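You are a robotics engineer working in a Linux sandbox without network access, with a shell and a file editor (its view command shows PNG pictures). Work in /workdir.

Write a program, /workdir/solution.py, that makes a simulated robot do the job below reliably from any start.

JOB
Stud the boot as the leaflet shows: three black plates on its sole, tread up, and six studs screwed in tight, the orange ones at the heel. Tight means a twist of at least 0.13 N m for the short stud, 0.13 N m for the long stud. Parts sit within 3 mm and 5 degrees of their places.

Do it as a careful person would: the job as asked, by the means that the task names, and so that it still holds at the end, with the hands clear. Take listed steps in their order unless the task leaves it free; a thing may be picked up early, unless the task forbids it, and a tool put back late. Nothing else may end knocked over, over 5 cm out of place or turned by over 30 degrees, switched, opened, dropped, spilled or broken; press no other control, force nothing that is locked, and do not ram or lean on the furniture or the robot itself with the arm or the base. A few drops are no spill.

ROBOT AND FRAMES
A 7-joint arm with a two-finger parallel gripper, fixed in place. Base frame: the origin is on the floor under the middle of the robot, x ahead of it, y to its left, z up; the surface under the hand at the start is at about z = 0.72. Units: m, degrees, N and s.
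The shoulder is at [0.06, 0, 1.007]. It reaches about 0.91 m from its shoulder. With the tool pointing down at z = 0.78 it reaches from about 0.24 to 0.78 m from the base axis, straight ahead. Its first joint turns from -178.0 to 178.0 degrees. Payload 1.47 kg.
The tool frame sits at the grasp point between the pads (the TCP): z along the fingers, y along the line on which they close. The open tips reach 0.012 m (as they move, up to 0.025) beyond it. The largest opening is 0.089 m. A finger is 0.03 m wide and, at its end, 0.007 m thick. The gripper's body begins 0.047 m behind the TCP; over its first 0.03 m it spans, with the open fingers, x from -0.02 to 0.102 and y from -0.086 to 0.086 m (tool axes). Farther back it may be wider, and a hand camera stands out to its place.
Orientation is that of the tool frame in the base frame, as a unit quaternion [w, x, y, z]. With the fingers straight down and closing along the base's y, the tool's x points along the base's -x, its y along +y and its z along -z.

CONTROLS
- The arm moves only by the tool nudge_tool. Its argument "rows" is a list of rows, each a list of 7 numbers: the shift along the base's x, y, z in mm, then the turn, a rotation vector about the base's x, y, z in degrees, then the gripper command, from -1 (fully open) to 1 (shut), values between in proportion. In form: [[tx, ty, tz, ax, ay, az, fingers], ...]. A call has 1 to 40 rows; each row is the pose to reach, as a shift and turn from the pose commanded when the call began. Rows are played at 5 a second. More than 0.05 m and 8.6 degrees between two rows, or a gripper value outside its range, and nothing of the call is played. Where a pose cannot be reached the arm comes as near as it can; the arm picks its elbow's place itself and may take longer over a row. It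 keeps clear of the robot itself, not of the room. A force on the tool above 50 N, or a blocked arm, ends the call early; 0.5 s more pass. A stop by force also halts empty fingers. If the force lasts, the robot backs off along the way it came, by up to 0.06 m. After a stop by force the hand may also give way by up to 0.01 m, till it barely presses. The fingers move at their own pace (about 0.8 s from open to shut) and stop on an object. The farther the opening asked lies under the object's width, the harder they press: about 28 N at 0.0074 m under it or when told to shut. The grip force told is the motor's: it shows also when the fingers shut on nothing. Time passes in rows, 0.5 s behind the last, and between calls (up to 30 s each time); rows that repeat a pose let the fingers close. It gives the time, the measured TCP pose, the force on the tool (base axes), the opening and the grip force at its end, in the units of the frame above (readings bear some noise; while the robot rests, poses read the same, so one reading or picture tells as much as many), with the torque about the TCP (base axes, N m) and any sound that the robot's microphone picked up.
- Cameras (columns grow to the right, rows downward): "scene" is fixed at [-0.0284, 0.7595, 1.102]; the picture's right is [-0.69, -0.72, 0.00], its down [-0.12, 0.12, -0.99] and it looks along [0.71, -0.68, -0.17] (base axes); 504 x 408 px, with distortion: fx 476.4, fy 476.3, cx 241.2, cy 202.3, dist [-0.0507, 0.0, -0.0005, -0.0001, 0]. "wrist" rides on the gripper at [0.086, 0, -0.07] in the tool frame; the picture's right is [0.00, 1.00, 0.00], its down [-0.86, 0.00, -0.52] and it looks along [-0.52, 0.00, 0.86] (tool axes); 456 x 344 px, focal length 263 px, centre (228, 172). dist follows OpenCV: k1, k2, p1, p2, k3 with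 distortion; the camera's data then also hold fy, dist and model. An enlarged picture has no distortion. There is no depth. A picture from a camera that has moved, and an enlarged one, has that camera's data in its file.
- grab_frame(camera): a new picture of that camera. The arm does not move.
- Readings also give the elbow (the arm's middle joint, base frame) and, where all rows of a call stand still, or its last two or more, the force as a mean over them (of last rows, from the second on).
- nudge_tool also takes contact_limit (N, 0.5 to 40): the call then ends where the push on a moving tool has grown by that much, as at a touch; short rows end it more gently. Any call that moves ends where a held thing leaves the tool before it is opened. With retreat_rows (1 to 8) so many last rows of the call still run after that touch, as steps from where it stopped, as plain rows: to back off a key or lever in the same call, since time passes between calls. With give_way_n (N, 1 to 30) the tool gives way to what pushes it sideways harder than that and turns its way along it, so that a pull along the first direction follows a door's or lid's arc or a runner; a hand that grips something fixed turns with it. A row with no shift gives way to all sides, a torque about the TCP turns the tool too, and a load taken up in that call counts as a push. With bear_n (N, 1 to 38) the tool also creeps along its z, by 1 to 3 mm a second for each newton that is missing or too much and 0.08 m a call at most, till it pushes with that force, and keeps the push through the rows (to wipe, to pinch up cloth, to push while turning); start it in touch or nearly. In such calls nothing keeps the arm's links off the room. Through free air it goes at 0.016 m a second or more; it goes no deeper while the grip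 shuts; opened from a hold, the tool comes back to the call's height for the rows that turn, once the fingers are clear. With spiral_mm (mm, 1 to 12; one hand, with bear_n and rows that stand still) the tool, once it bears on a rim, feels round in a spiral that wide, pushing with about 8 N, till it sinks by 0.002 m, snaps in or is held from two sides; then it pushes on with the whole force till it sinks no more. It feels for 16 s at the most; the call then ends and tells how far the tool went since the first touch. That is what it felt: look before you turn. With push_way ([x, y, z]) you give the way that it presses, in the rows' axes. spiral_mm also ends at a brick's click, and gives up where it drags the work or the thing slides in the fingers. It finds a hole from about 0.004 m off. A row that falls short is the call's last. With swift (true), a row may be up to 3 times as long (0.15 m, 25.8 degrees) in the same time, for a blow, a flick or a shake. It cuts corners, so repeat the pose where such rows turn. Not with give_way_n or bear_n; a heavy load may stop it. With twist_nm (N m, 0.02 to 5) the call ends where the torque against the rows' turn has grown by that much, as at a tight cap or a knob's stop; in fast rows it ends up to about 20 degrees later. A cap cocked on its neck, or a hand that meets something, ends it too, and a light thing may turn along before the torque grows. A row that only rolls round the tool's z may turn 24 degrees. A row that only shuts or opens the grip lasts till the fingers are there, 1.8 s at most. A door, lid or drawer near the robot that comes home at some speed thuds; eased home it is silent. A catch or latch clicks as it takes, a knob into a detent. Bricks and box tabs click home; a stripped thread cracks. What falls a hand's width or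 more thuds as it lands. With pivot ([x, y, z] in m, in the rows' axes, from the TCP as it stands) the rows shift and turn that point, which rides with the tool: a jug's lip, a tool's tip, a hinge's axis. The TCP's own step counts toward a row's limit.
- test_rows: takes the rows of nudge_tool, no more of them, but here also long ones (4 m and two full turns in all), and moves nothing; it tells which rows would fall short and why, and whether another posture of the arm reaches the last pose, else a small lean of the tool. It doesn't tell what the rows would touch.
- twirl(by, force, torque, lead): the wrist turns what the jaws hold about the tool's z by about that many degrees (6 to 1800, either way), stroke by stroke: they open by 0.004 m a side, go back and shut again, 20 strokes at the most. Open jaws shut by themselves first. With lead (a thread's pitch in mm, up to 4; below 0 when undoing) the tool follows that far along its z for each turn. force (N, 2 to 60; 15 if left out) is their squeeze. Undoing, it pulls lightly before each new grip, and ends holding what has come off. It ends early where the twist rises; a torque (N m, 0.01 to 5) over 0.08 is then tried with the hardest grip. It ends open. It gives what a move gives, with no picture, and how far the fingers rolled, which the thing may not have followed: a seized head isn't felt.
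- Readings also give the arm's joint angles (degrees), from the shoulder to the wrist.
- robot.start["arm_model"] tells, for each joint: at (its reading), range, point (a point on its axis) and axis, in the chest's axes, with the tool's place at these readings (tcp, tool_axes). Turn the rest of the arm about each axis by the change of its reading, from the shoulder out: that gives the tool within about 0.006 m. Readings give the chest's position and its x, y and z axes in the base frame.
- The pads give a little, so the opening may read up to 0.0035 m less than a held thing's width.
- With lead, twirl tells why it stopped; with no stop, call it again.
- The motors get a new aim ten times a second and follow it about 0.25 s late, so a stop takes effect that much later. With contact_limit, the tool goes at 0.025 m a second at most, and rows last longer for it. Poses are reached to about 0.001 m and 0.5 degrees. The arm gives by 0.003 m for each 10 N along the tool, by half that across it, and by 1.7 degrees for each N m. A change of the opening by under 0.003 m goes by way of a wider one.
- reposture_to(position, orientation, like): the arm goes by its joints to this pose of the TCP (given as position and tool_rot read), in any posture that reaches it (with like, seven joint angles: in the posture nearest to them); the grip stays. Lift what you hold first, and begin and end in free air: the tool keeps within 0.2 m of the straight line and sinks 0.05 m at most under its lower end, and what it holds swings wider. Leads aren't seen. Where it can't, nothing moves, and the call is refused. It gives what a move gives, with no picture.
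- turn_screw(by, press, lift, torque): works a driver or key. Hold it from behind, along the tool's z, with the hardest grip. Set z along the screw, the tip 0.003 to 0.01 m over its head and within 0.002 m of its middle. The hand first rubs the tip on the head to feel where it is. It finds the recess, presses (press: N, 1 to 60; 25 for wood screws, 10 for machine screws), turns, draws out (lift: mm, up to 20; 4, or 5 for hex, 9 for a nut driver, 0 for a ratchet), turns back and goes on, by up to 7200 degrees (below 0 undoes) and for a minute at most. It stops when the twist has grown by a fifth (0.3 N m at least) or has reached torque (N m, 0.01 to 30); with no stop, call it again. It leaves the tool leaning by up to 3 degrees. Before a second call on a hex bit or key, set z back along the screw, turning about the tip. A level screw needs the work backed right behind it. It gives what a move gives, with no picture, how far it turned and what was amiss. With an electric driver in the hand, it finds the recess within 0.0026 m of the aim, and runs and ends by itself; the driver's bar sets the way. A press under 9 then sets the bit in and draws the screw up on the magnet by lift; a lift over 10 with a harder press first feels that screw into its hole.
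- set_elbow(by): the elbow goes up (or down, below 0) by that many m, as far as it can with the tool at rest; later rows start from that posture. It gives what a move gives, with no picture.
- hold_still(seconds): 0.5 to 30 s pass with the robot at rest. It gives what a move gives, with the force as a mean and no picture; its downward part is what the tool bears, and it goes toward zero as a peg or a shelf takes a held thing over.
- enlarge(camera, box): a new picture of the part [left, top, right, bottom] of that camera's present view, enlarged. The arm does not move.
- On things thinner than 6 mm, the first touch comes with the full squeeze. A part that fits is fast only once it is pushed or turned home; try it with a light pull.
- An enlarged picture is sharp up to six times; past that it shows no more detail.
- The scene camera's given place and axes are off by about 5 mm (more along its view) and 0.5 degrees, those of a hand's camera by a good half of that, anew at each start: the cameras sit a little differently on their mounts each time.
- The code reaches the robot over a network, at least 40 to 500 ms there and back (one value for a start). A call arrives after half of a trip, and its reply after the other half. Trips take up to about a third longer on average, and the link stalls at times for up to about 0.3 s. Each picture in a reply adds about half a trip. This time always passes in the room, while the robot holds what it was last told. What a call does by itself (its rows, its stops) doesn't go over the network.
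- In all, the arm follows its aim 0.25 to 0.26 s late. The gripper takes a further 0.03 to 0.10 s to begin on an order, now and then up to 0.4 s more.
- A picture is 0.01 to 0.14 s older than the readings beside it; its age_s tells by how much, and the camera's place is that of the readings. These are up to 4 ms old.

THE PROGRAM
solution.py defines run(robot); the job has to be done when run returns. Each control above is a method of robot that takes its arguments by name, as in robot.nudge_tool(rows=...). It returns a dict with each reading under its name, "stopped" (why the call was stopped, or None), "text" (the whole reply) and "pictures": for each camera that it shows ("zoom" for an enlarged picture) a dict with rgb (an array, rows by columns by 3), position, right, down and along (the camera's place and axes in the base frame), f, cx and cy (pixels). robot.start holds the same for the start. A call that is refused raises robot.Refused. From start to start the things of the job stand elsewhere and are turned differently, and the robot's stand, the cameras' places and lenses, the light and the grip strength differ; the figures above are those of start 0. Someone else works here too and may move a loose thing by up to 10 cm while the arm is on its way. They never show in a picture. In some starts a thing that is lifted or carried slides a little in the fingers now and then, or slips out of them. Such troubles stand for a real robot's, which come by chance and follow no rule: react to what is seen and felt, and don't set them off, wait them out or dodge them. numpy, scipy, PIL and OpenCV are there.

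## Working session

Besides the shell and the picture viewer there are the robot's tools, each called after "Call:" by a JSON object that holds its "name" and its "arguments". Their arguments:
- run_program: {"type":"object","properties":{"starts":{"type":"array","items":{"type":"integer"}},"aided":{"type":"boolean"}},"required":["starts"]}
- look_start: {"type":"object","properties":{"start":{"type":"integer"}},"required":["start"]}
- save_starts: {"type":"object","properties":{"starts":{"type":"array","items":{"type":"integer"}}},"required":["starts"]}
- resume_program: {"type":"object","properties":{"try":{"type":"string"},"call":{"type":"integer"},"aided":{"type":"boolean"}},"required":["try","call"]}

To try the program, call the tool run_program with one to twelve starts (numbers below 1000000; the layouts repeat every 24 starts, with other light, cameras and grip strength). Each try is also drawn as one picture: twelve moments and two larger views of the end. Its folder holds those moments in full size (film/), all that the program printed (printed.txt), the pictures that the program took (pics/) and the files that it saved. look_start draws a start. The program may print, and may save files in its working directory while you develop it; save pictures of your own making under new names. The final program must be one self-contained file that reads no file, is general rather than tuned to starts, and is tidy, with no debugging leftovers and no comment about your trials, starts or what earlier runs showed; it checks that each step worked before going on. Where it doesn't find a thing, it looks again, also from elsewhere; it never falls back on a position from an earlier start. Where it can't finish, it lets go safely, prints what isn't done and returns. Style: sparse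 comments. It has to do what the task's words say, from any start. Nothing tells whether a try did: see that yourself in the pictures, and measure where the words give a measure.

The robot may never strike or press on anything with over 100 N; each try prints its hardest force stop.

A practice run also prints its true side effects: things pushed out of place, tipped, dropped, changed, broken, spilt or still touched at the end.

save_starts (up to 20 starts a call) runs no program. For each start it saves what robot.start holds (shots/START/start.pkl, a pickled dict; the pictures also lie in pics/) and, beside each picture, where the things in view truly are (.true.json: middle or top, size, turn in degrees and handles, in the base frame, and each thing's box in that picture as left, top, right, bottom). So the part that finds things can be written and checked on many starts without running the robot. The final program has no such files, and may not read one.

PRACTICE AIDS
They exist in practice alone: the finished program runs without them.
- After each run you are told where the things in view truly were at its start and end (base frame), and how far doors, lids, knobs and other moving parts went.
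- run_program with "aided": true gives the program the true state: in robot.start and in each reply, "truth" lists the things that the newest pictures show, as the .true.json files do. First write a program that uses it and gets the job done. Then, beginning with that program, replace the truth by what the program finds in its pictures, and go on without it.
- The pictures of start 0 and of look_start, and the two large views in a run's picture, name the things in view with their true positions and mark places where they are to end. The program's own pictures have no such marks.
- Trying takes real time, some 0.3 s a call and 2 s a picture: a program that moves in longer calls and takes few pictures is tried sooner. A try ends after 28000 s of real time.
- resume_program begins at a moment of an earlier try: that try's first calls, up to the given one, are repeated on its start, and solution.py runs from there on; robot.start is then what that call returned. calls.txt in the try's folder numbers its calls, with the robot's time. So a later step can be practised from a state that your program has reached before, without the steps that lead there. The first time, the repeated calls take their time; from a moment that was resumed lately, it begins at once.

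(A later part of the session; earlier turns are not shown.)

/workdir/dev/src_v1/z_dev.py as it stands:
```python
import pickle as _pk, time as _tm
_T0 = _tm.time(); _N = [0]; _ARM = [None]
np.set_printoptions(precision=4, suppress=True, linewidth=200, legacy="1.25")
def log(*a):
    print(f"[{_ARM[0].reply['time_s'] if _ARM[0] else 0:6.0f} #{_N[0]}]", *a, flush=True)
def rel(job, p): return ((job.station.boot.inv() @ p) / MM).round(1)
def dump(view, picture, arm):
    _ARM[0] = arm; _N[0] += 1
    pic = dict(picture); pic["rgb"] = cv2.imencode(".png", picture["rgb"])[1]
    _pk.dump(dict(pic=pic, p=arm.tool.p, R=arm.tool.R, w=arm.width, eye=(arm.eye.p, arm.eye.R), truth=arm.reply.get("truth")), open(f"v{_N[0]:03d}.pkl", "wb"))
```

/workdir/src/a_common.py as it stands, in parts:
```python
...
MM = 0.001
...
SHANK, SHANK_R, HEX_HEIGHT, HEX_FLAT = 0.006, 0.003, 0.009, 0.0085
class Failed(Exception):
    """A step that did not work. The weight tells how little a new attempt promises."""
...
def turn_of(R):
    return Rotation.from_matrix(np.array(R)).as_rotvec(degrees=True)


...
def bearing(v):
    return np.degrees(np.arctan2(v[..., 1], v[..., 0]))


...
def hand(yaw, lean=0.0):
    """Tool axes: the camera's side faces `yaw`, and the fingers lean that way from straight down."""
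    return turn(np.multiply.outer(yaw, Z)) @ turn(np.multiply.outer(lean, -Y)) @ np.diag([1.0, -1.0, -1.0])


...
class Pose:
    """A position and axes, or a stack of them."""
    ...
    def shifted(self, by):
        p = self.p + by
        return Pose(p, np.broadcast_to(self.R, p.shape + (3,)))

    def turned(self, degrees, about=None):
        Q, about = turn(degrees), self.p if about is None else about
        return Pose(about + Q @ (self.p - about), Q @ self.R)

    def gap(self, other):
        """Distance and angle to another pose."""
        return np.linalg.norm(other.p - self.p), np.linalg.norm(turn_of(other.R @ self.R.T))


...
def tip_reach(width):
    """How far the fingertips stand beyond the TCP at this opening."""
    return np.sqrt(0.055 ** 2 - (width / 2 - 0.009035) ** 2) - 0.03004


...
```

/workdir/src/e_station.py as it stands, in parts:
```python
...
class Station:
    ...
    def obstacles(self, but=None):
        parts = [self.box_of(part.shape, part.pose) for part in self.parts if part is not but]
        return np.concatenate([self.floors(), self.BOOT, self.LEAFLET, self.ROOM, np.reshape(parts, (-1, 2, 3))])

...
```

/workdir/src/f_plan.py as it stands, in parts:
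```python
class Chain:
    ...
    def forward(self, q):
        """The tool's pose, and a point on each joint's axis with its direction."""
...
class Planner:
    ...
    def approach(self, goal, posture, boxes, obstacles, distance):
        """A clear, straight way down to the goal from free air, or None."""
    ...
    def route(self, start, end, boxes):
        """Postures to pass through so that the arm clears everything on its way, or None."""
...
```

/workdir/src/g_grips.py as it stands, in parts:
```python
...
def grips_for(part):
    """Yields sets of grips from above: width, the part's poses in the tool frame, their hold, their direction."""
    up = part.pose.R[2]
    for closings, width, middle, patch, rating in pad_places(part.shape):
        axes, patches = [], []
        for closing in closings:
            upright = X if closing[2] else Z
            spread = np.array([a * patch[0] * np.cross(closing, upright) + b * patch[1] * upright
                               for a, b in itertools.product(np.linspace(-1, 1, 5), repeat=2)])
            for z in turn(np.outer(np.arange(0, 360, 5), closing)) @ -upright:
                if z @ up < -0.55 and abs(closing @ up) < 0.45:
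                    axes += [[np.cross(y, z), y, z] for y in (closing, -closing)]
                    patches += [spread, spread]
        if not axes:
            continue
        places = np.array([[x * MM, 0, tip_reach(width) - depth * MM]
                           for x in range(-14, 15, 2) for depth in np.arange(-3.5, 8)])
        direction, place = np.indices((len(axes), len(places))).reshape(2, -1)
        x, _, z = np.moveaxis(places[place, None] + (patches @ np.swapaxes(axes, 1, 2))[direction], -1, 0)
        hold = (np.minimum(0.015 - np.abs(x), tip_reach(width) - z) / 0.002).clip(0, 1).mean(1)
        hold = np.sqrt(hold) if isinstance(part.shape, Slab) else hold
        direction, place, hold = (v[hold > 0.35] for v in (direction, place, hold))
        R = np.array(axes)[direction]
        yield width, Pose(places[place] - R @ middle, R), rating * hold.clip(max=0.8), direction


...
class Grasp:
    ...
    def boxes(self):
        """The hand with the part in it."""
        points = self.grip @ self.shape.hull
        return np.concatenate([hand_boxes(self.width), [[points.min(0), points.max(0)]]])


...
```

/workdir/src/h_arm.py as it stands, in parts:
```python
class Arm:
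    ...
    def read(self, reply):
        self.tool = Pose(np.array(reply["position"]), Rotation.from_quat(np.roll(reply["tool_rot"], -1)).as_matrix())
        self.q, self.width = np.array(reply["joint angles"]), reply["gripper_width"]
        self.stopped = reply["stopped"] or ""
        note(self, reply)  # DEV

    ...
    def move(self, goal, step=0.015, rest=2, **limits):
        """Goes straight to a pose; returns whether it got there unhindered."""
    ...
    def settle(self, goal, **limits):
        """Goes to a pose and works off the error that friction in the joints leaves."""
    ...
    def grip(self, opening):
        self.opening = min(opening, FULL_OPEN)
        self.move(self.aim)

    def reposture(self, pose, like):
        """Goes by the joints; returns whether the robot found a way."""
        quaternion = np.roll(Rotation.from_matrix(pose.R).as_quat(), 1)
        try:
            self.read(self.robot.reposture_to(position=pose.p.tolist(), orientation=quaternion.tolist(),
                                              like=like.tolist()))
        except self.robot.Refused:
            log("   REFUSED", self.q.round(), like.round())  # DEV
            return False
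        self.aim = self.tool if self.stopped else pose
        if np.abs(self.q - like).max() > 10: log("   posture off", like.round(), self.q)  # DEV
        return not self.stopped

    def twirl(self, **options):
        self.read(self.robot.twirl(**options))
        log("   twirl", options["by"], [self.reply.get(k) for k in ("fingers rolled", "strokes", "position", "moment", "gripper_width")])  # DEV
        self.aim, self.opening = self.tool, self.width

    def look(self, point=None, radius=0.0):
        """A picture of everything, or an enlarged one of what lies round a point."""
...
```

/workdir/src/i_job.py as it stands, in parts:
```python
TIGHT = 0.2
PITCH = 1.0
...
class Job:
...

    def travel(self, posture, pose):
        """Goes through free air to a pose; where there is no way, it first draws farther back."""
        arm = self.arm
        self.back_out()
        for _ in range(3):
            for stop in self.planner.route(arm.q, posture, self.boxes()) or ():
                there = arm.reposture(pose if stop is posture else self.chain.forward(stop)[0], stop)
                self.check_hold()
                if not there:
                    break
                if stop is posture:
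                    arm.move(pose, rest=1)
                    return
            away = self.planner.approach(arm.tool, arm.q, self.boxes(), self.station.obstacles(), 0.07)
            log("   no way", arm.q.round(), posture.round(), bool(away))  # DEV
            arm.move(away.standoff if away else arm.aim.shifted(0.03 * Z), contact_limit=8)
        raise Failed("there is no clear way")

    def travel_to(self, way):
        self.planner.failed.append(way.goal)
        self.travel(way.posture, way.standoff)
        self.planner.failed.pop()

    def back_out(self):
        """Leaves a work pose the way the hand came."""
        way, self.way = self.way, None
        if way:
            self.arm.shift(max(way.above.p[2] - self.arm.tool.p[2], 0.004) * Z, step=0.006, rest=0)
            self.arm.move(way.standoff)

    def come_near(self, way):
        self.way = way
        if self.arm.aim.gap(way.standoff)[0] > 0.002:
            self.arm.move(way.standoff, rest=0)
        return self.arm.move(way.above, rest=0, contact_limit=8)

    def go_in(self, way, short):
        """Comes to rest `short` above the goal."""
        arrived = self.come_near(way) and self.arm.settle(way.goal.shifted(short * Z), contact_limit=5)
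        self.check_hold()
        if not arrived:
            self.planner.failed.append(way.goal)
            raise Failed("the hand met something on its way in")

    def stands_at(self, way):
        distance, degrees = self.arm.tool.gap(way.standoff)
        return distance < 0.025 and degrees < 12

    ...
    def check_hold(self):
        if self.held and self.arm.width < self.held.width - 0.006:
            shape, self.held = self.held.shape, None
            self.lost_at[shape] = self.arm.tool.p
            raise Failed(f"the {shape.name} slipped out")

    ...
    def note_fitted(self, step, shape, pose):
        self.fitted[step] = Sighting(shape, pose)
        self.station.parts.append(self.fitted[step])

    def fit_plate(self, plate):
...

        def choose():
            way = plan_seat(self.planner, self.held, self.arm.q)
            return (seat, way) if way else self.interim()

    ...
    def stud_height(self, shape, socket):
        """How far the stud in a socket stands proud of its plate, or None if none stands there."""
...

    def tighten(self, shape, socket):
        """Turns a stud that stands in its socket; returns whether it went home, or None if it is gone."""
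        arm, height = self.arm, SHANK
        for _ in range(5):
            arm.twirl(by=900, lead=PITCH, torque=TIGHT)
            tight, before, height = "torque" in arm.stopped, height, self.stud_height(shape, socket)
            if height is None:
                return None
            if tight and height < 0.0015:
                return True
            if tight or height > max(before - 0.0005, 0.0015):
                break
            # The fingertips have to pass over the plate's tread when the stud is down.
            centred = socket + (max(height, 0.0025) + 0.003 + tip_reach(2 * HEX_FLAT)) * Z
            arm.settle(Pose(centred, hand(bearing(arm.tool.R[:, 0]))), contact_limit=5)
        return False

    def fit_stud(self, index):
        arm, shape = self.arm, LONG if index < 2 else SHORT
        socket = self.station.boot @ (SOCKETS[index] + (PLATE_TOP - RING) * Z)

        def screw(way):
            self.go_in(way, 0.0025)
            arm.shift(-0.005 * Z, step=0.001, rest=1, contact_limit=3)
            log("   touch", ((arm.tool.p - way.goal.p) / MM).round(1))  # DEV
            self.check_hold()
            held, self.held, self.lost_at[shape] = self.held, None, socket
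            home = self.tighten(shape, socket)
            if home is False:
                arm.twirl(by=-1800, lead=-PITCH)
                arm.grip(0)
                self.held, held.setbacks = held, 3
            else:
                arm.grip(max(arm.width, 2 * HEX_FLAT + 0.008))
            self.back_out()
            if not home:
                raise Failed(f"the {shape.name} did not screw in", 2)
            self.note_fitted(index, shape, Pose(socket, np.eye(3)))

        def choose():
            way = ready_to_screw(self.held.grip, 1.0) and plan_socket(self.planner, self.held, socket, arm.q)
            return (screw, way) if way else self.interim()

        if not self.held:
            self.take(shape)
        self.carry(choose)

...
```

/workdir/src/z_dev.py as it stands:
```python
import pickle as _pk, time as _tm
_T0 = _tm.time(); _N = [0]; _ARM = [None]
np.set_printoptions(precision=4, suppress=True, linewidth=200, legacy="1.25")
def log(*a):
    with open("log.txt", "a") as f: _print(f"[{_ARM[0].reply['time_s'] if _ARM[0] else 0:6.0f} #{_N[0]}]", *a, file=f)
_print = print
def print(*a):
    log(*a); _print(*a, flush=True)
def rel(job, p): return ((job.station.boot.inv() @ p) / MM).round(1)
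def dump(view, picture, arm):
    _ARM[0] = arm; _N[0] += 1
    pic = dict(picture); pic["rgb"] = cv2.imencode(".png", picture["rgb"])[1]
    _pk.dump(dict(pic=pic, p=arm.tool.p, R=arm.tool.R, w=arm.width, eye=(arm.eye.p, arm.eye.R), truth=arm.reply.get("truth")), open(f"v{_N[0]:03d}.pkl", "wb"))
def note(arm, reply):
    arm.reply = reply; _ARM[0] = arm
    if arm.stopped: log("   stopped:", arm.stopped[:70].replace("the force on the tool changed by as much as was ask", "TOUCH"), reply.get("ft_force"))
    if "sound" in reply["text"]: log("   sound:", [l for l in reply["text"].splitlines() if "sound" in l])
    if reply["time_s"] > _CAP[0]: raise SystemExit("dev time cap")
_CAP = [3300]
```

View /workdir/runs/014_start26/film.png

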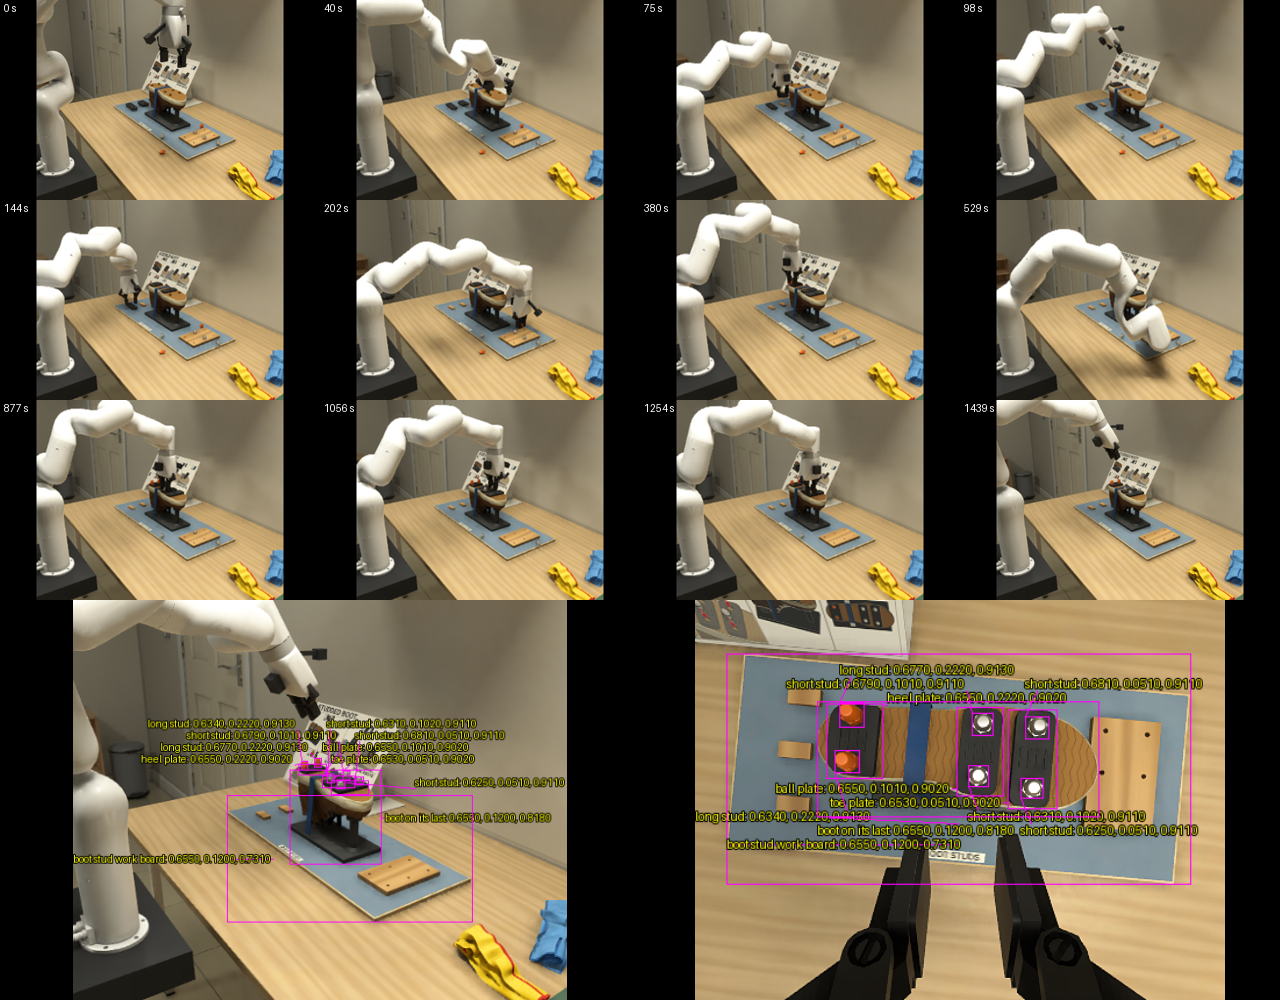

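```bash
cd /workdir; python3 - <<'EOF'
def sub(f, a, b):
    s = open(f).read(); assert s.count(a) == 1, (f, a, s.count(a)); open(f, 'w').write(s.replace(a, b))
def between(f, a, b, new):
    s = open(f).read(); i = s.index(a); j = s.index(b, i); open(f, 'w').write(s[:i] + new + s[j:])
J='src/i_job.py'
between(J, '    def travel(self, posture, pose):', '    def travel_to', '''    def swing_to(self, posture, pose=None, splits=2):
        """Goes to a posture by the joints, in shorter legs where the robot finds no way."""
        there = self.arm.reposture(pose or self.chain.forward(posture)[0], posture)
        self.check_hold()
        if there or self.arm.stopped or not splits:
            return there
        halfway = (self.arm.q + posture) / 2
        return self.swing_to(halfway, None, splits - 1) and self.swing_to(posture, pose, splits - 1)

    def travel(self, posture, pose):
        """Goes through free air to a pose; where there is no way, it first draws farther back."""
        arm = self.arm
        self.back_out()
        for _ in range(3):
            stops = self.planner.route(arm.q, posture, self.boxes())
            if stops and all(map(self.swing_to, stops[:-1])) and self.swing_to(posture, pose):
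                arm.move(pose, rest=1)
                return
            away = self.planner.approach(arm.tool, arm.q, self.boxes(), self.station.obstacles(), 0.07)
            log("   no way", arm.q.round(), posture.round(), bool(stops), bool(away))  # DEV
            arm.move(away.standoff if away else arm.aim.shifted(0.03 * Z), contact_limit=8)
        raise Failed("there is no clear way")

''')
between(J, '    def go_in(self', '    def stands_at', '''    def go_in(self, way, short):
        """Comes to rest `short` above the goal."""
        near = way.goal.shifted(short * Z)
        if self.come_near(way):
            self.arm.settle(near, step=0.004, contact_limit=5)
        self.check_hold()
        if self.arm.tool.gap(near)[0] > 0.0025:
            self.planner.failed.append(way.goal)
            raise Failed("the hand met something on its way in")

''')
between(J, '    def tighten(self', '    def fit_stud', '''    def tighten(self, shape, socket):
        """Turns a stud that stands in its socket; returns whether it went down and resists the full torque."""
        arm, height = self.arm, SHANK - MM
        for stage in range(8):
            rolled = arm.twirl(by=600, lead=PITCH, torque=TIGHT)
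            if arm.width < 2 * HEX_FLAT:
                raise Failed(f"the {shape.name} fell out of its socket")
            seen = self.stud_height(shape, socket)
            height = height - rolled / 360 * PITCH * MM if seen is None else seen
            if stage and "torque" in arm.stopped and rolled < 45:
                return height < 0.0015
            # Fingertips that brush the plate's tread feel like a tight stud, so they are kept well above it.
            centred = socket + (max(height, 0.001) + 0.0045 + tip_reach(2 * HEX_FLAT)) * Z
            arm.settle(Pose(centred, hand(bearing(arm.tool.R[:, 0]))), contact_limit=5)
        return False

''')
between(J, '            self.go_in(way, 0.0025)', '        def choose():\n            way = ready', '''            self.go_in(way, 0.0035)
            arm.move(arm.aim.shifted((way.goal.p[2] - arm.tool.p[2] - 0.0025) * Z), 0.001, 1, contact_limit=3)
            log("   touch", ((arm.tool.p - way.goal.p) / MM).round(1))  # DEV
            self.check_hold()
            held, self.held, self.lost_at[shape] = self.held, None, socket
            if not self.tighten(shape, socket):
                arm.twirl(by=-1800, lead=-PITCH)
                arm.grip(0)
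                held.grip = Pose((tip_reach(held.width) + 0.004) * Z, held.grip.R)
                self.held, held.setbacks = held, 2
                raise Failed(f"the {shape.name} did not screw in", 2)
            self.back_out()
            self.note_fitted(index, shape, Pose(socket, np.eye(3)))

''')
H='src/h_arm.py'
sub(H, '''        self.aim, self.opening = self.tool, self.width
''', '''        self.aim, self.opening = self.tool, self.width
        return reply["fingers rolled"]
''')
sub(H, '''        self.read(self.robot.twirl(**options))
''', '''        reply = self.robot.twirl(**options)
        self.read(reply)
''')
sub(H, '''            return False
        self.aim = self.tool if''', '''            self.stopped = ""
            return False
        self.aim = self.tool if''')
sub(H, '''    def twirl(self, **options):
''', '''    def twirl(self, **options):
        """Turns what the fingers hold; returns how far they rolled."""
''')
sub('src/g_grips.py', '''        hold = (np.minimum(0.015 - np.abs(x), tip_reach(width) - z) / 0.002).clip(0, 1).mean(1)
''', '''        hold = np.minimum((0.015 - np.abs(x)) / 0.002, np.sqrt((tip_reach(width) - z).clip(0) / 0.004))
        hold = hold.clip(0, 1).mean(1)
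''')
EOF
cat > dev/x3.py <<'EOF'
_tighten = Job.tighten
def tighten(self, shape, socket):
    ok = _tighten(self, shape, socket); arm = self.arm
    if ok and len(self.fitted) == 8 and abs(self.station.boot.p[1] - 0.02) < 0.01:
        arm.grip(0); arm.grip(0); base = arm.aim
        for a in [0, -1, -2, -3, -4, -5, -6, -7, -8, -4, 0, 2, 4, 6, 8, 10, 12, 14, 16, 18, 20, 24, 28, 34, 40]:
            arm.move(base.turned(a * Z), rest=3); m = arm.reply["moment"][2]
            log("   probe", a, round(turn_of(arm.tool.R @ base.R.T)[2], 1), m, arm.width)
            if a < 0 and abs(m) > 0.19: base = base.turned(Z)
        arm.grip(0.026); ok = _tighten(self, shape, socket)
    return ok
Job.tighten = tighten
EOF
timeout 500 python3 dev/t6.py 0 8 2>&1 | grep -v plate | cut -c1-170; python3 dev/build.py dev/x3.py
```

```text
start 0 [ 0.655 -0.03   0.72 ]
  short stud t  0 [-143 -184   22] c 1.5 w17 play4 lean  0 slant   0 [-25  18   0 121   0  41  -2] 1 socket (0, array([-9, 32,  0, 72,  0, 75, -1])) 2 2.9s 0.5s
  short stud t  0 [  12 -210   28] c 1.6 w17 play4 lean  0 slant   0 [-23  47   0  74   0  59  20] 2 socket (0, array([-9, 32,  0, 72,  0, 75, -1])) 2 2.3s 0.5s
  short stud t 90 [  17 -309   19] c 9.0 w20 play4 lean  0 slant  90 [-30  60   0  52   0  69  70] 1 hole (74, array([ -45,   51,    0,   91,   92,   68, -140])) 2 0.8s 0
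  short stud t 90 [  63 -308   19] c13.0 w20 play4 lean 15 slant -75 [-24  62   0  50 -15  60  62] 1 ground (15, array([-39,  31,   0, 104, -11,  58, 148])) 2 0.8s 0.7s
  long stud  t  0 [-133 -312   25] c 1.5 w17 play4 lean  0 slant   0 [-37  30   0 102   0  48  20] 1 socket (0, array([-9, 32,  0, 72,  0, 75, -1])) 2 3.3s 0.6s
  long stud  t103 [  62 -165   20] c11.7 w20 play2 lean  8 slant  95 [-21  62   0  47   8  73  69] 2 hole (74, array([ -45,   51,    0,   91,   92,   68, -140])) 2 0.9s 0
start 8 [0.605 0.12  0.72 ]
  short stud t  0 [ -93 -191   22] c 1.6 w17 play4 lean  0 slant   0 [-10  11  -1 132   0  37   4] 2 socket (0, array([ 5, 20,  0, 91,  0, 69,  0])) 2 2.4s 0.6s
  short stud t  0 [   3 -169   22] c 7.9 w17 play4 lean 25 slant -25 [-14  39  -1  88  21  70  42] 2 hole (25, array([-17,  31,   0, 100,  18,  69,  33])) 1 1.7s 0.4s
  short stud t 45 [  -3 -349   10] c17.0 w17 play2 lean 21 slant -45 [-27  30  -2 108  34  36  12] 1 ground (45, array([-14,  27,   0, 116, -30,  75, 155])) 2 0.6s 0.6s
  short stud t111 [  50 -373    9] c12.7 w20 play4 lean  6 slant-105 [-23  39   0  91   0  44   2] 1 ground (15, array([-35,   8,  -1, 140,  22,  40,  50])) 2 0.5s 0.6s
  long stud  t  0 [ -87 -326   25] c 1.5 w17 play4 lean  0 slant   0 [-24  19   0 120   0  41   7] 1 socket (0, array([ 5, 20,  0, 91,  0, 69,  0])) 2 2.5s 0.3s
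  long stud  t  0 [ 130 -235   25] c 1.6 w17 play4 lean  0 slant   0 [-10  54   0  62   0  64 -18] 1 socket (0, array([ 5, 20,  0, 91,  0, 69,  0])) 2 2.7s 0.3s
1584 lines
```

```bash
cd /workdir && wc -l src/* && cat dev/x3.py && cat dev/build.py
```

```text
  133 src/a_common.py
  155 src/b_view.py
  129 src/c_shapes.py
   99 src/d_fit.py
  149 src/e_station.py
  159 src/f_plan.py
  188 src/g_grips.py
   95 src/h_arm.py
  430 src/i_job.py
   19 src/z_dev.py
 1556 total
_tighten = Job.tighten
def tighten(self, shape, socket):
    ok = _tighten(self, shape, socket); arm = self.arm
    if ok and len(self.fitted) == 8 and abs(self.station.boot.p[1] - 0.02) < 0.01:
        arm.grip(0); arm.grip(0); base = arm.aim
        for a in [0, -1, -2, -3, -4, -5, -6, -7, -8, -4, 0, 2, 4, 6, 8, 10, 12, 14, 16, 18, 20, 24, 28, 34, 40]:
            arm.move(base.turned(a * Z), rest=3); m = arm.reply["moment"][2]
            log("   probe", a, round(turn_of(arm.tool.R @ base.R.T)[2], 1), m, arm.width)
            if a < 0 and abs(m) > 0.19: base = base.turned(Z)
        arm.grip(0.026); ok = _tighten(self, shape, socket)
    return ok
Job.tighten = tighten
import glob,sys,re
final='final' in sys.argv
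parts=[open(f).read().rstrip('\n') for f in sorted(glob.glob('/workdir/src/[a-y]_*.py'))]
s='\n\n\n'.join(parts)+'\n'
if final: s=''.join(l for l in s.splitlines(True) if not l.rstrip().endswith('# DEV'))
else:
    s+='\n\n'+open('/workdir/src/z_dev.py').read()
    for f in sys.argv[1:]: s+='\n\n'+open(f).read()
open('/workdir/solution.py','w').write(s); compile(s,'s','exec'); print(len(s.splitlines()),'lines')
```

```bash
cd /workdir && cat src/a_common.py src/b_view.py src/c_shapes.py
```

```text
"""Studs the boot: heel, ball and toe plate, then the long and the short studs."""
import contextlib
import itertools
from dataclasses import dataclass

import cv2
import numpy as np
from scipy.ndimage import median_filter
from scipy.optimize import least_squares
from scipy.spatial.transform import Rotation

MM = 0.001
X, Y, Z = np.eye(3)
FULL_OPEN = 0.089

# The workstation in the boot's frame: y toward the heel, z up from the table.
TABLE_Z = 0.72
MAT, RISER, BLOCK_TOP, SOLE, PLATE_TOP, RING = 0.011, 0.021, 0.023, 0.177, 0.185, 0.1839
BOARD = np.array([0.145, 0.34])
HOLES = np.array([[x, y, BLOCK_TOP] for x in (-0.05, 0.012, 0.074) for y in (-0.272, -0.21)])
SOCKETS = np.array([[mid + side * half, y, RING] for mid, half, y in (
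    (-0.0002, 0.0215, 0.1022), (-0.0002, 0.02405, -0.0181), (-0.0026, 0.028, -0.0685)) for side in (-1, 1)])

SHANK, SHANK_R, HEX_HEIGHT, HEX_FLAT = 0.006, 0.003, 0.009, 0.0085


class Failed(Exception):
    """A step that did not work. The weight tells how little a new attempt promises."""

    def __init__(self, what, weight=1):
        super().__init__(what)
        self.weight = weight


def unit(v):
    v = np.asarray(v, float)
    return v / np.maximum(np.linalg.norm(v, axis=-1, keepdims=True), 1e-12)


def turn(degrees):
    return Rotation.from_rotvec(np.array(degrees, float), degrees=True).as_matrix()


def turn_of(R):
    return Rotation.from_matrix(np.array(R)).as_rotvec(degrees=True)


def heading(degrees):
    a = np.radians(degrees)
    return np.stack([np.cos(a), np.sin(a), 0 * a], -1)


def bearing(v):
    return np.degrees(np.arctan2(v[..., 1], v[..., 0]))


def angle(a, b):
    return np.degrees(np.arccos(np.clip(unit(a) @ unit(b), -1, 1)))


def wrap(degrees):
    return (degrees + 180) % 360 - 180


def hand(yaw, lean=0.0):
    """Tool axes: the camera's side faces `yaw`, and the fingers lean that way from straight down."""
    return turn(np.multiply.outer(yaw, Z)) @ turn(np.multiply.outer(lean, -Y)) @ np.diag([1.0, -1.0, -1.0])


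@dataclass(eq=False)
class Pose:
    """A position and axes, or a stack of them."""

    p: np.ndarray
    R: np.ndarray

    def __matmul__(self, other):
        if isinstance(other, Pose):
            return Pose(self @ other.p, self.R @ other.R)
        return self.p + (self.R @ np.asarray(other)[..., None])[..., 0]

    def __getitem__(self, index):
        return Pose(self.p[index], self.R[index])

    def inv(self):
        back = np.swapaxes(self.R, -1, -2)
        return Pose(-(back @ self.p[..., None])[..., 0], back)

    def shifted(self, by):
        p = self.p + by
        return Pose(p, np.broadcast_to(self.R, p.shape + (3,)))

    def turned(self, degrees, about=None):
        Q, about = turn(degrees), self.p if about is None else about
        return Pose(about + Q @ (self.p - about), Q @ self.R)

    def gap(self, other):
        """Distance and angle to another pose."""
        return np.linalg.norm(other.p - self.p), np.linalg.norm(turn_of(other.R @ self.R.T))


def stacked(poses):
    return Pose(np.array([pose.p for pose in poses]), np.array([pose.R for pose in poses]))


def tip_reach(width):
    """How far the fingertips stand beyond the TCP at this opening."""
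    return np.sqrt(0.055 ** 2 - (width / 2 - 0.009035) ** 2) - 0.03004


def hand_boxes(width, play=0.0):
    """The hand as boxes (low, high corner) in the tool frame, fingertips first. Fingers sweep `play` outward."""
    y, tip = width / 2 + play, tip_reach(width)
    paired = [((-0.016, width / 2, tip - 0.041), (0.016, y + 0.007, tip)),
              ((-0.009, y + 0.007, tip - 0.042), (0.009, y + 0.013, tip - 0.009)),
              ((-0.015, y + 0.003, tip - 0.066), (0.015, y + 0.021, tip - 0.040)),
              ((-0.007, y + 0.015, tip - 0.072), (0.007, y + 0.034, tip - 0.050)),
              ((-0.007, 0.045, -0.085), (0.007, 0.057 + 0.67 * y, tip - 0.062))]
    boxes = [box for lo, hi in paired
             for box in ((lo, hi), ((lo[0], -hi[1], lo[2]), (hi[0], -lo[1], hi[2])))]
    boxes += [((-0.026, -0.051, -0.08), (0.026, 0.051, -0.047)),
              ((-0.037, -0.051, -0.16), (0.037, 0.051, -0.08)),
              ((-0.045, -0.048, -0.29), (0.045, 0.048, -0.16)),
              ((-0.059, -0.018, -0.122), (-0.034, 0.018, -0.083)),
              ((0.072, -0.017, -0.104), (0.11, 0.017, -0.066)),
              ((0.035, -0.006, -0.13), (0.075, 0.006, -0.092))]
    return np.array(boxes)


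def corners(box):
    return np.array(list(itertools.product(*np.transpose(box))))


class View:
    """A picture of the wrist camera. `eye` is the camera's pose in the tool frame."""

    def __init__(self, picture, tool, width, eye):
        self.rgb = picture["rgb"].astype(np.float32)
        self.size = np.array(self.rgb.shape[1::-1])
        self.f, self.centre = picture["f"], np.array([picture["cx"], picture["cy"]]) - 0.5
        self.tool, self.camera = tool, tool @ eye
        self.hidden = np.zeros(self.rgb.shape[:2], np.uint8)
        self.hide(tool, hand_boxes(width)[:8])
        self.field = None

    def hide(self, frame, boxes):
        for box in boxes:
            outline = cv2.convexHull(self.pixel(frame @ corners(box)).round().astype(np.int32))
            cv2.fillConvexPoly(self.hidden, outline, 1)

    def pixel(self, points):
        d = (np.asarray(points) - self.camera.p) @ self.camera.R
        return self.centre + self.f * d[..., :2] / np.maximum(d[..., 2:], 0.01)

    def on_level(self, pixels, z):
        xy = (np.asarray(pixels, float) - self.centre) / self.f
        ray = np.concatenate([xy, np.ones_like(xy[..., :1])], -1) @ self.camera.R.T
        return self.camera.p + ray * (z - self.camera.p[2]) / ray[..., 2:]

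    def scale(self, point):
        """Pixels per metre at a point."""
        return self.f / ((point - self.camera.p) @ self.camera.R[:, 2])

    def sample(self, image, pixels):
        flat = np.asarray(pixels, np.float32).reshape(-1, pixels.shape[-2], 2)
        out = cv2.remap(image, flat, None, cv2.INTER_LINEAR, borderMode=cv2.BORDER_REPLICATE)
        return out.reshape(pixels.shape[:-1] + image.shape[2:])

    def shows(self, pixels):
        inside = ((pixels > 1) & (pixels < self.size - 2)).all(-1)
        u, v = np.moveaxis(np.clip(pixels, 0, self.size - 1).astype(int), -1, 0)
        return inside & (self.hidden[v, u] == 0)

    def plan(self, middle, half, step, axes=np.eye(3)):
        """The level through `middle` seen from straight above: colours, points and where it shows."""
        xs, ys = (np.arange(-round(h / step), round(h / step) + 1) * step for h in np.broadcast_to(half, 2))
        points = middle + np.stack(np.meshgrid(xs, ys, [0.0], indexing="ij"), -1)[:, :, 0] @ axes.T
        pixels = self.pixel(points)
        return self.sample(self.rgb, pixels), points, self.shows(pixels)

    def edges(self):
        """Edge direction as a doubled angle; its length nears 1 at a crisp edge and stays low in soft shadows."""
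        if self.field is None:
            image = cv2.GaussianBlur(np.log(self.rgb + 25), (0, 0), 0.8)
            gx, gy = (cv2.Sobel(image, cv2.CV_32F, *d, scale=1 / 8) for d in ((1, 0), (0, 1)))
            xx, yy, xy = (gx * gx).mean(2), (gy * gy).mean(2), (gx * gy).mean(2)
            power = xx + yy + 1e-12
            smooth = (gx * cv2.GaussianBlur(gx, (0, 0), 2.0) + gy * cv2.GaussianBlur(gy, (0, 0), 2.0)).mean(2)
            crisp = np.clip(2.2 * (1 - smooth / power), 0, 1)
            floor = max(6 * np.median(power), 1e-4)
            self.field = np.dstack([xx - yy, 2 * xy]) * (crisp / (power + floor))[..., None]
        return self.field


def blueness(rgb):
    return (rgb[..., 2] - rgb[..., 0]) / (rgb[..., 2] + rgb[..., 0] + 10)


def find_board(view):
    """The blue board's pose (either end may be the heel's) and whether all of it shows."""
    below = np.append(view.camera.p[:2], TABLE_Z + MAT)
    rgb, points, shows = view.plan(below, 0.7, 0.003)
    mask = cv2.morphologyEx(((blueness(rgb) > 0.02) & shows).astype(np.uint8), cv2.MORPH_OPEN, np.ones((3, 3)))
    count, labels, stats, _ = cv2.connectedComponentsWithStats(mask)
    best = None
    for k in np.nonzero(stats[1:, 4] * 0.003 ** 2 > 0.02)[0] + 1:
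        middle, sides, yaw = cv2.minAreaRect(points[labels == k][:, :2].astype(np.float32))
        misfit = np.abs(np.sort(sides) - 2 * BOARD + 0.008).max()
        if best is None or misfit < best[0]:
            best = misfit, Pose(np.append(middle, TABLE_Z), turn((yaw + 90 * (sides[0] > sides[1])) * Z))
    return (None, False) if best is None else (best[1], best[0] < 0.025)


def ring_match(view, middle, half, step):
    """How well each point of a level matches the brass rim of a socket."""
    pad = round(0.008 / step)
    rgb, points, shows = view.plan(middle, np.add(half, pad * step), step)
    hue = (rgb[..., 1] - rgb[..., 2]) / (np.abs(rgb[..., 0] - rgb[..., 2]) + 10)
    brown = blueness(rgb) < -0.3
    hue = np.clip(hue - np.median(hue[brown] if brown.any() else hue), 0, 0.14) * (blueness(rgb) < -0.15)
    radius = np.hypot(*np.mgrid[-pad:pad + 1, -pad:pad + 1]) * step
    rim = np.clip((0.0058 - radius) / 0.0004 + 0.5, 0, 1) * np.clip((radius - 0.0032) / 0.0004 + 0.5, 0, 1)
    match = cv2.matchTemplate(hue.astype(np.float32), rim.astype(np.float32), cv2.TM_CCOEFF_NORMED)
    whole = cv2.erode(shows.astype(np.uint8), (radius < 0.007).astype(np.uint8))[pad:-pad, pad:-pad]
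    return np.nan_to_num(match) * whole, points[pad:-pad, pad:-pad]


def find_ring(view, near, within=0.008):
    """The middle of a socket's rim on the level of `near`, or None."""
    step = 0.0002
    match, points = ring_match(view, near, within, step)
    i, j = np.unravel_index(match.argmax(), match.shape)
    if match[i, j] < 0.55 or not (0 < i < len(match) - 1 and 0 < j < len(match) - 1):
        return None
    lines = match[i - 1:i + 2, j], match[i, j - 1:j + 2]
    if min(map(min, lines)) <= 0:
        return None
    return points[i, j] + step * np.array([(a - c) / (2 * (a + c - 2 * b) - 1e-9) for a, b, c in lines] + [0])


def find_boot(view, board):
    """The boot's frame from the pattern of its sockets, or None."""
    step = 0.0005
    match, points = ring_match(view, board.p + RING * Z, 0.15, step)
    match = cv2.dilate(match, np.ones((5, 5)))
    shifts = np.stack(np.mgrid[-60:61, -60:61], -1).reshape(-1, 1, 2)
    best = 0.45, None
    for yaw in np.add.outer([0, 180], np.arange(-5, 5.1, 0.5)).ravel():
        R = turn(yaw * Z) @ board.R
        cells = shifts + np.round((SOCKETS @ R.T)[:, :2] / step).astype(int) + len(match) // 2
        score = match[cells[..., 0], cells[..., 1]].mean(1)
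        if score.max() > best[0]:
            best = score.max(), Pose(board.p + np.append(shifts[score.argmax(), 0] * step, 0), R)
    return best[1]


def calibrate(views, eye, boot):
    """Fits the camera's pose on the hand and the boot's frame to the sockets in several views."""
    sightings = []
    for view in views:
        rings = [(k, find_ring(view, socket, 0.009)) for k, socket in enumerate(boot @ SOCKETS)]
        rings = [(k, view.pixel(ring)) for k, ring in rings if ring is not None]
        if len(rings) >= 3:
            sightings.append((view, *map(np.array, zip(*rings))))
    if len(sightings) < 4:
        raise Failed("the sockets show in too few views")

    def mounted(x):
        return eye @ Pose(x[:3] * MM, turn(x[3:6]))

    def frame(x):
        return Pose(boot.p + x[6:9] * MM, turn(x[9] * Z) @ boot.R)

    def residuals(x):
        out = [x[:3] / 3, x[3:6] / 0.3, x[10:] / 0.15]
        for (view, which, pixels), wobble in zip(sightings, x[10:].reshape(-1, 3)):
            view.camera = view.tool.shifted(wobble * MM) @ mounted(x)
            error = view.pixel(frame(x) @ SOCKETS[which]) - pixels
            out.append(error.ravel() / view.scale(frame(x) @ (RING * Z)) / 0.0001)
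        return np.concatenate(out)

    fit = least_squares(residuals, np.zeros(10 + 3 * len(sightings)), loss="soft_l1", f_scale=2)
    if np.median(np.abs(fit.fun[6:])) > 3:
        raise Failed("the views of the sockets do not agree")
    log("calibration", fit.x[:10].round(2), np.median(np.abs(fit.fun[6:])).round(2), np.abs(fit.x[10:]).max().round(2))  # DEV
    return mounted(fit.x), frame(fit.x)


def circle(radius, z, middle=(0.0, 0.0), span=(0, 360), spacing=0.0012):
    """Points on an arc about the z axis, and the steps between them."""
    n = max(3, round(radius * np.radians(span[1] - span[0]) / spacing))
    a = np.radians(span[0] + (np.arange(n) + 0.5) / n * (span[1] - span[0]))
    points = np.stack([middle[0] + radius * np.cos(a), middle[1] + radius * np.sin(a), np.full(n, z)], 1)
    return points, np.stack([-np.sin(a), np.cos(a), 0 * a], 1) * radius * (a[1] - a[0])


def line(start, end, spacing=0.0012):
    along = np.subtract(end, start)
    n = max(2, round(np.linalg.norm(along) / spacing))
    return start + np.outer((np.arange(n) + 0.5) / n, along), np.tile(along / n, (n, 1))


def joined(curves):
    return tuple(np.concatenate(part) for part in zip(*curves))


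class Shape:
    """A part's model. Subclasses give its edges, its solid and the ways it can rest."""

    DEPTHS = np.array([0.8, 1.6, 2.6, 4, 6, 8.5, 11.5, 15, 19]) * MM

    def outline(self, view, pose):
        """The edges that a camera sees: points (own frame), pixels, normals in the picture, lengths (m)."""
        eye = pose.inv() @ view.camera.p
        points, steps = self.edges(eye)
        behind = self.solid(points[:, None] + unit(eye - points)[:, None] * self.DEPTHS[:, None]).any(1)
        points, steps = points[~behind], steps[~behind]
        pixels = view.pixel(pose @ points)
        along = view.pixel(pose @ (points + steps)) - pixels
        return points, pixels, unit(along[:, ::-1] * [-1, 1]), np.linalg.norm(along, axis=1) / view.scale(pose.p)

    def resting(self, xy, R, level):
        """The pose with these axes whose middle is over xy and whose lowest point is on a level."""
        shift = np.append(np.asarray(xy)[:2] - (R @ self.middle)[:2], level - (self.hull @ R[2]).min())
        return Pose(shift, R)

    def twins(self, pose):
        """The poses in which the part looks the same."""
        return [Pose(pose.p, pose.R @ turn(a * Z)) for a in range(0, 360, self.symmetry)]

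    def like(self, pose, other):
        return min(self.twins(pose), key=lambda twin: twin.gap(other)[1])


class Stud(Shape):
    """Origin in the middle of the hexagon's underside, z toward the dome, x across flats."""

    symmetry = 60

    def __init__(self, name, top, tip_radius, orange, lying, tilts):
        self.name, self.top, self.orange, self.lying, self.tilts = name, top, orange, lying, (0, lying, *tilts, 180)
        self.middle = np.array([0, 0, (top - SHANK) / 2])
        self.cones = ((-SHANK + 0.0005, SHANK_R, 0, SHANK_R), (HEX_HEIGHT, 0.0081, top - 0.0006, tip_radius))
        corner = [HEX_FLAT / np.cos(np.pi / 6) * heading(30 + 60 * k) for k in range(7)]
        sides = [line(a + up * Z, b + up * Z) for a, b in zip(corner, corner[1:]) for up in (0, HEX_HEIGHT)]
        sides += [line(a, a + HEX_HEIGHT * Z) for a in corner[:6]]
        rims = [circle(r, z) for z0, r0, z1, r1 in self.cones for z, r in ((z0, r0), (z1, r1))]
        self.fixed = joined(sides + rims)
        ends = [circle(SHANK_R - 0.0005, -SHANK)[0], circle(tip_radius - 0.001, top)[0]]
        self.hull = np.concatenate([self.fixed[0], *ends, corner, corner + HEX_HEIGHT * Z])
        self.flats = np.array([heading(60 * k) for k in range(3)])

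    def edges(self, eye):
        curves = [self.fixed]
        for z0, r0, z1, r1 in self.cones:
            cosine = (r0 + (eye[2] - z0) * (r1 - r0) / (z1 - z0)) / (np.hypot(*eye[:2]) + 1e-9)
            for side in (-1, 1) if abs(cosine) < 1 else ():
                out = heading(bearing(eye) + side * np.degrees(np.arccos(cosine)))
                curves.append(line(r0 * out + z0 * Z, r1 * out + z1 * Z))
        return joined(curves)

    def solid(self, points, skin=0.0001):
        z, radius = points[..., 2], np.hypot(points[..., 0], points[..., 1])
        inside = (np.abs(points @ self.flats.T).max(-1) < HEX_FLAT - skin) & (z > skin) & (z < HEX_HEIGHT - skin)
        for z0, r0, z1, r1 in self.cones:
            inside |= (z > z0 + skin) & (z < z1 - skin) & (radius < r0 + (z - z0) * (r1 - r0) / (z1 - z0) - skin)
        return inside

    def rests(self):
        """Groups of axes in which the stud can lie: each group is one tilt at all headings."""
        return [[turn(yaw * Z) @ turn(tilt * Y) for yaw in np.arange(0, 360 if 0 < tilt < 180 else 60, 7.5)]
                for tilt in self.tilts]


class Slab(Shape):
    """A flat part with holes. Origin in the middle of its underside; `radii` round its -y and +y corners."""

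    lying = 0

    def __init__(self, name, size, radii, holes, hole_radius):
        self.name, self.radii, self.hole_radius = name, radii, hole_radius
        self.symmetry = 180 if radii[0] == radii[1] else 360
        self.half, self.top = np.array(size[:2]) / 2, size[2]
        self.place = holes.mean(0) * [1, 1, 0]
        self.holes, self.middle = (holes - self.place)[:, :2], self.top / 2 * Z
        (x, y), curves = self.half, []
        for z in (0, self.top):
            for k, sign in enumerate(np.array([[1, 1], [-1, 1], [-1, -1], [1, -1]])):
                radius = radii[int(sign[1] > 0)]
                curves.append(circle(radius, z, sign * (self.half - radius), (90 * k, 90 * k + 90)))
            for side, radius in zip((-1, 1), radii):
                curves.append(line([radius - x, side * y, z], [x - radius, side * y, z], 0.002))
                curves.append(line([side * x, radii[0] - y, z], [side * x, y - radii[1], z], 0.002))
            curves += [circle(hole_radius, z, hole) for hole in self.holes]
        self.fixed = joined(curves)
        self.hull = self.fixed[0]

    def edges(self, eye):
        return self.fixed

    def solid(self, points, skin=0.0001):
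        radius = np.where(points[..., 1] > 0, self.radii[1], self.radii[0])
        beyond = np.maximum(np.abs(points[..., :2]) - self.half + radius[..., None], 0)
        to_hole = np.linalg.norm(points[..., None, :2] - self.holes, axis=-1).min(-1)
        return ((np.linalg.norm(beyond, axis=-1) < radius - skin) & (to_hole > self.hole_radius + skin)
                & (points[..., 2] > skin) & (points[..., 2] < self.top - skin))

    def rests(self):
        return [[turn(yaw * Z) for yaw in np.arange(0, self.symmetry, 4)]]


PLATES = (Slab("heel plate", (0.067, 0.046, 0.008), (0.004, 0.018), SOCKETS[0:2], 0.00685),
          Slab("ball plate", (0.082, 0.038, 0.008), (0.009, 0.009), SOCKETS[2:4], 0.00685),
          Slab("toe plate", (0.092, 0.038, 0.008), (0.009, 0.009), SOCKETS[4:6], 0.00685))
BLOCK = Slab("block", (0.164, 0.101, BLOCK_TOP - MAT), (0.0005, 0.0005), HOLES, 0.00365)
LONG = Stud("long stud", 0.0217, 0.0054, True, 103, ())
SHORT = Stud("short stud", 0.016, 0.006, False, 90, (45, 111))
```

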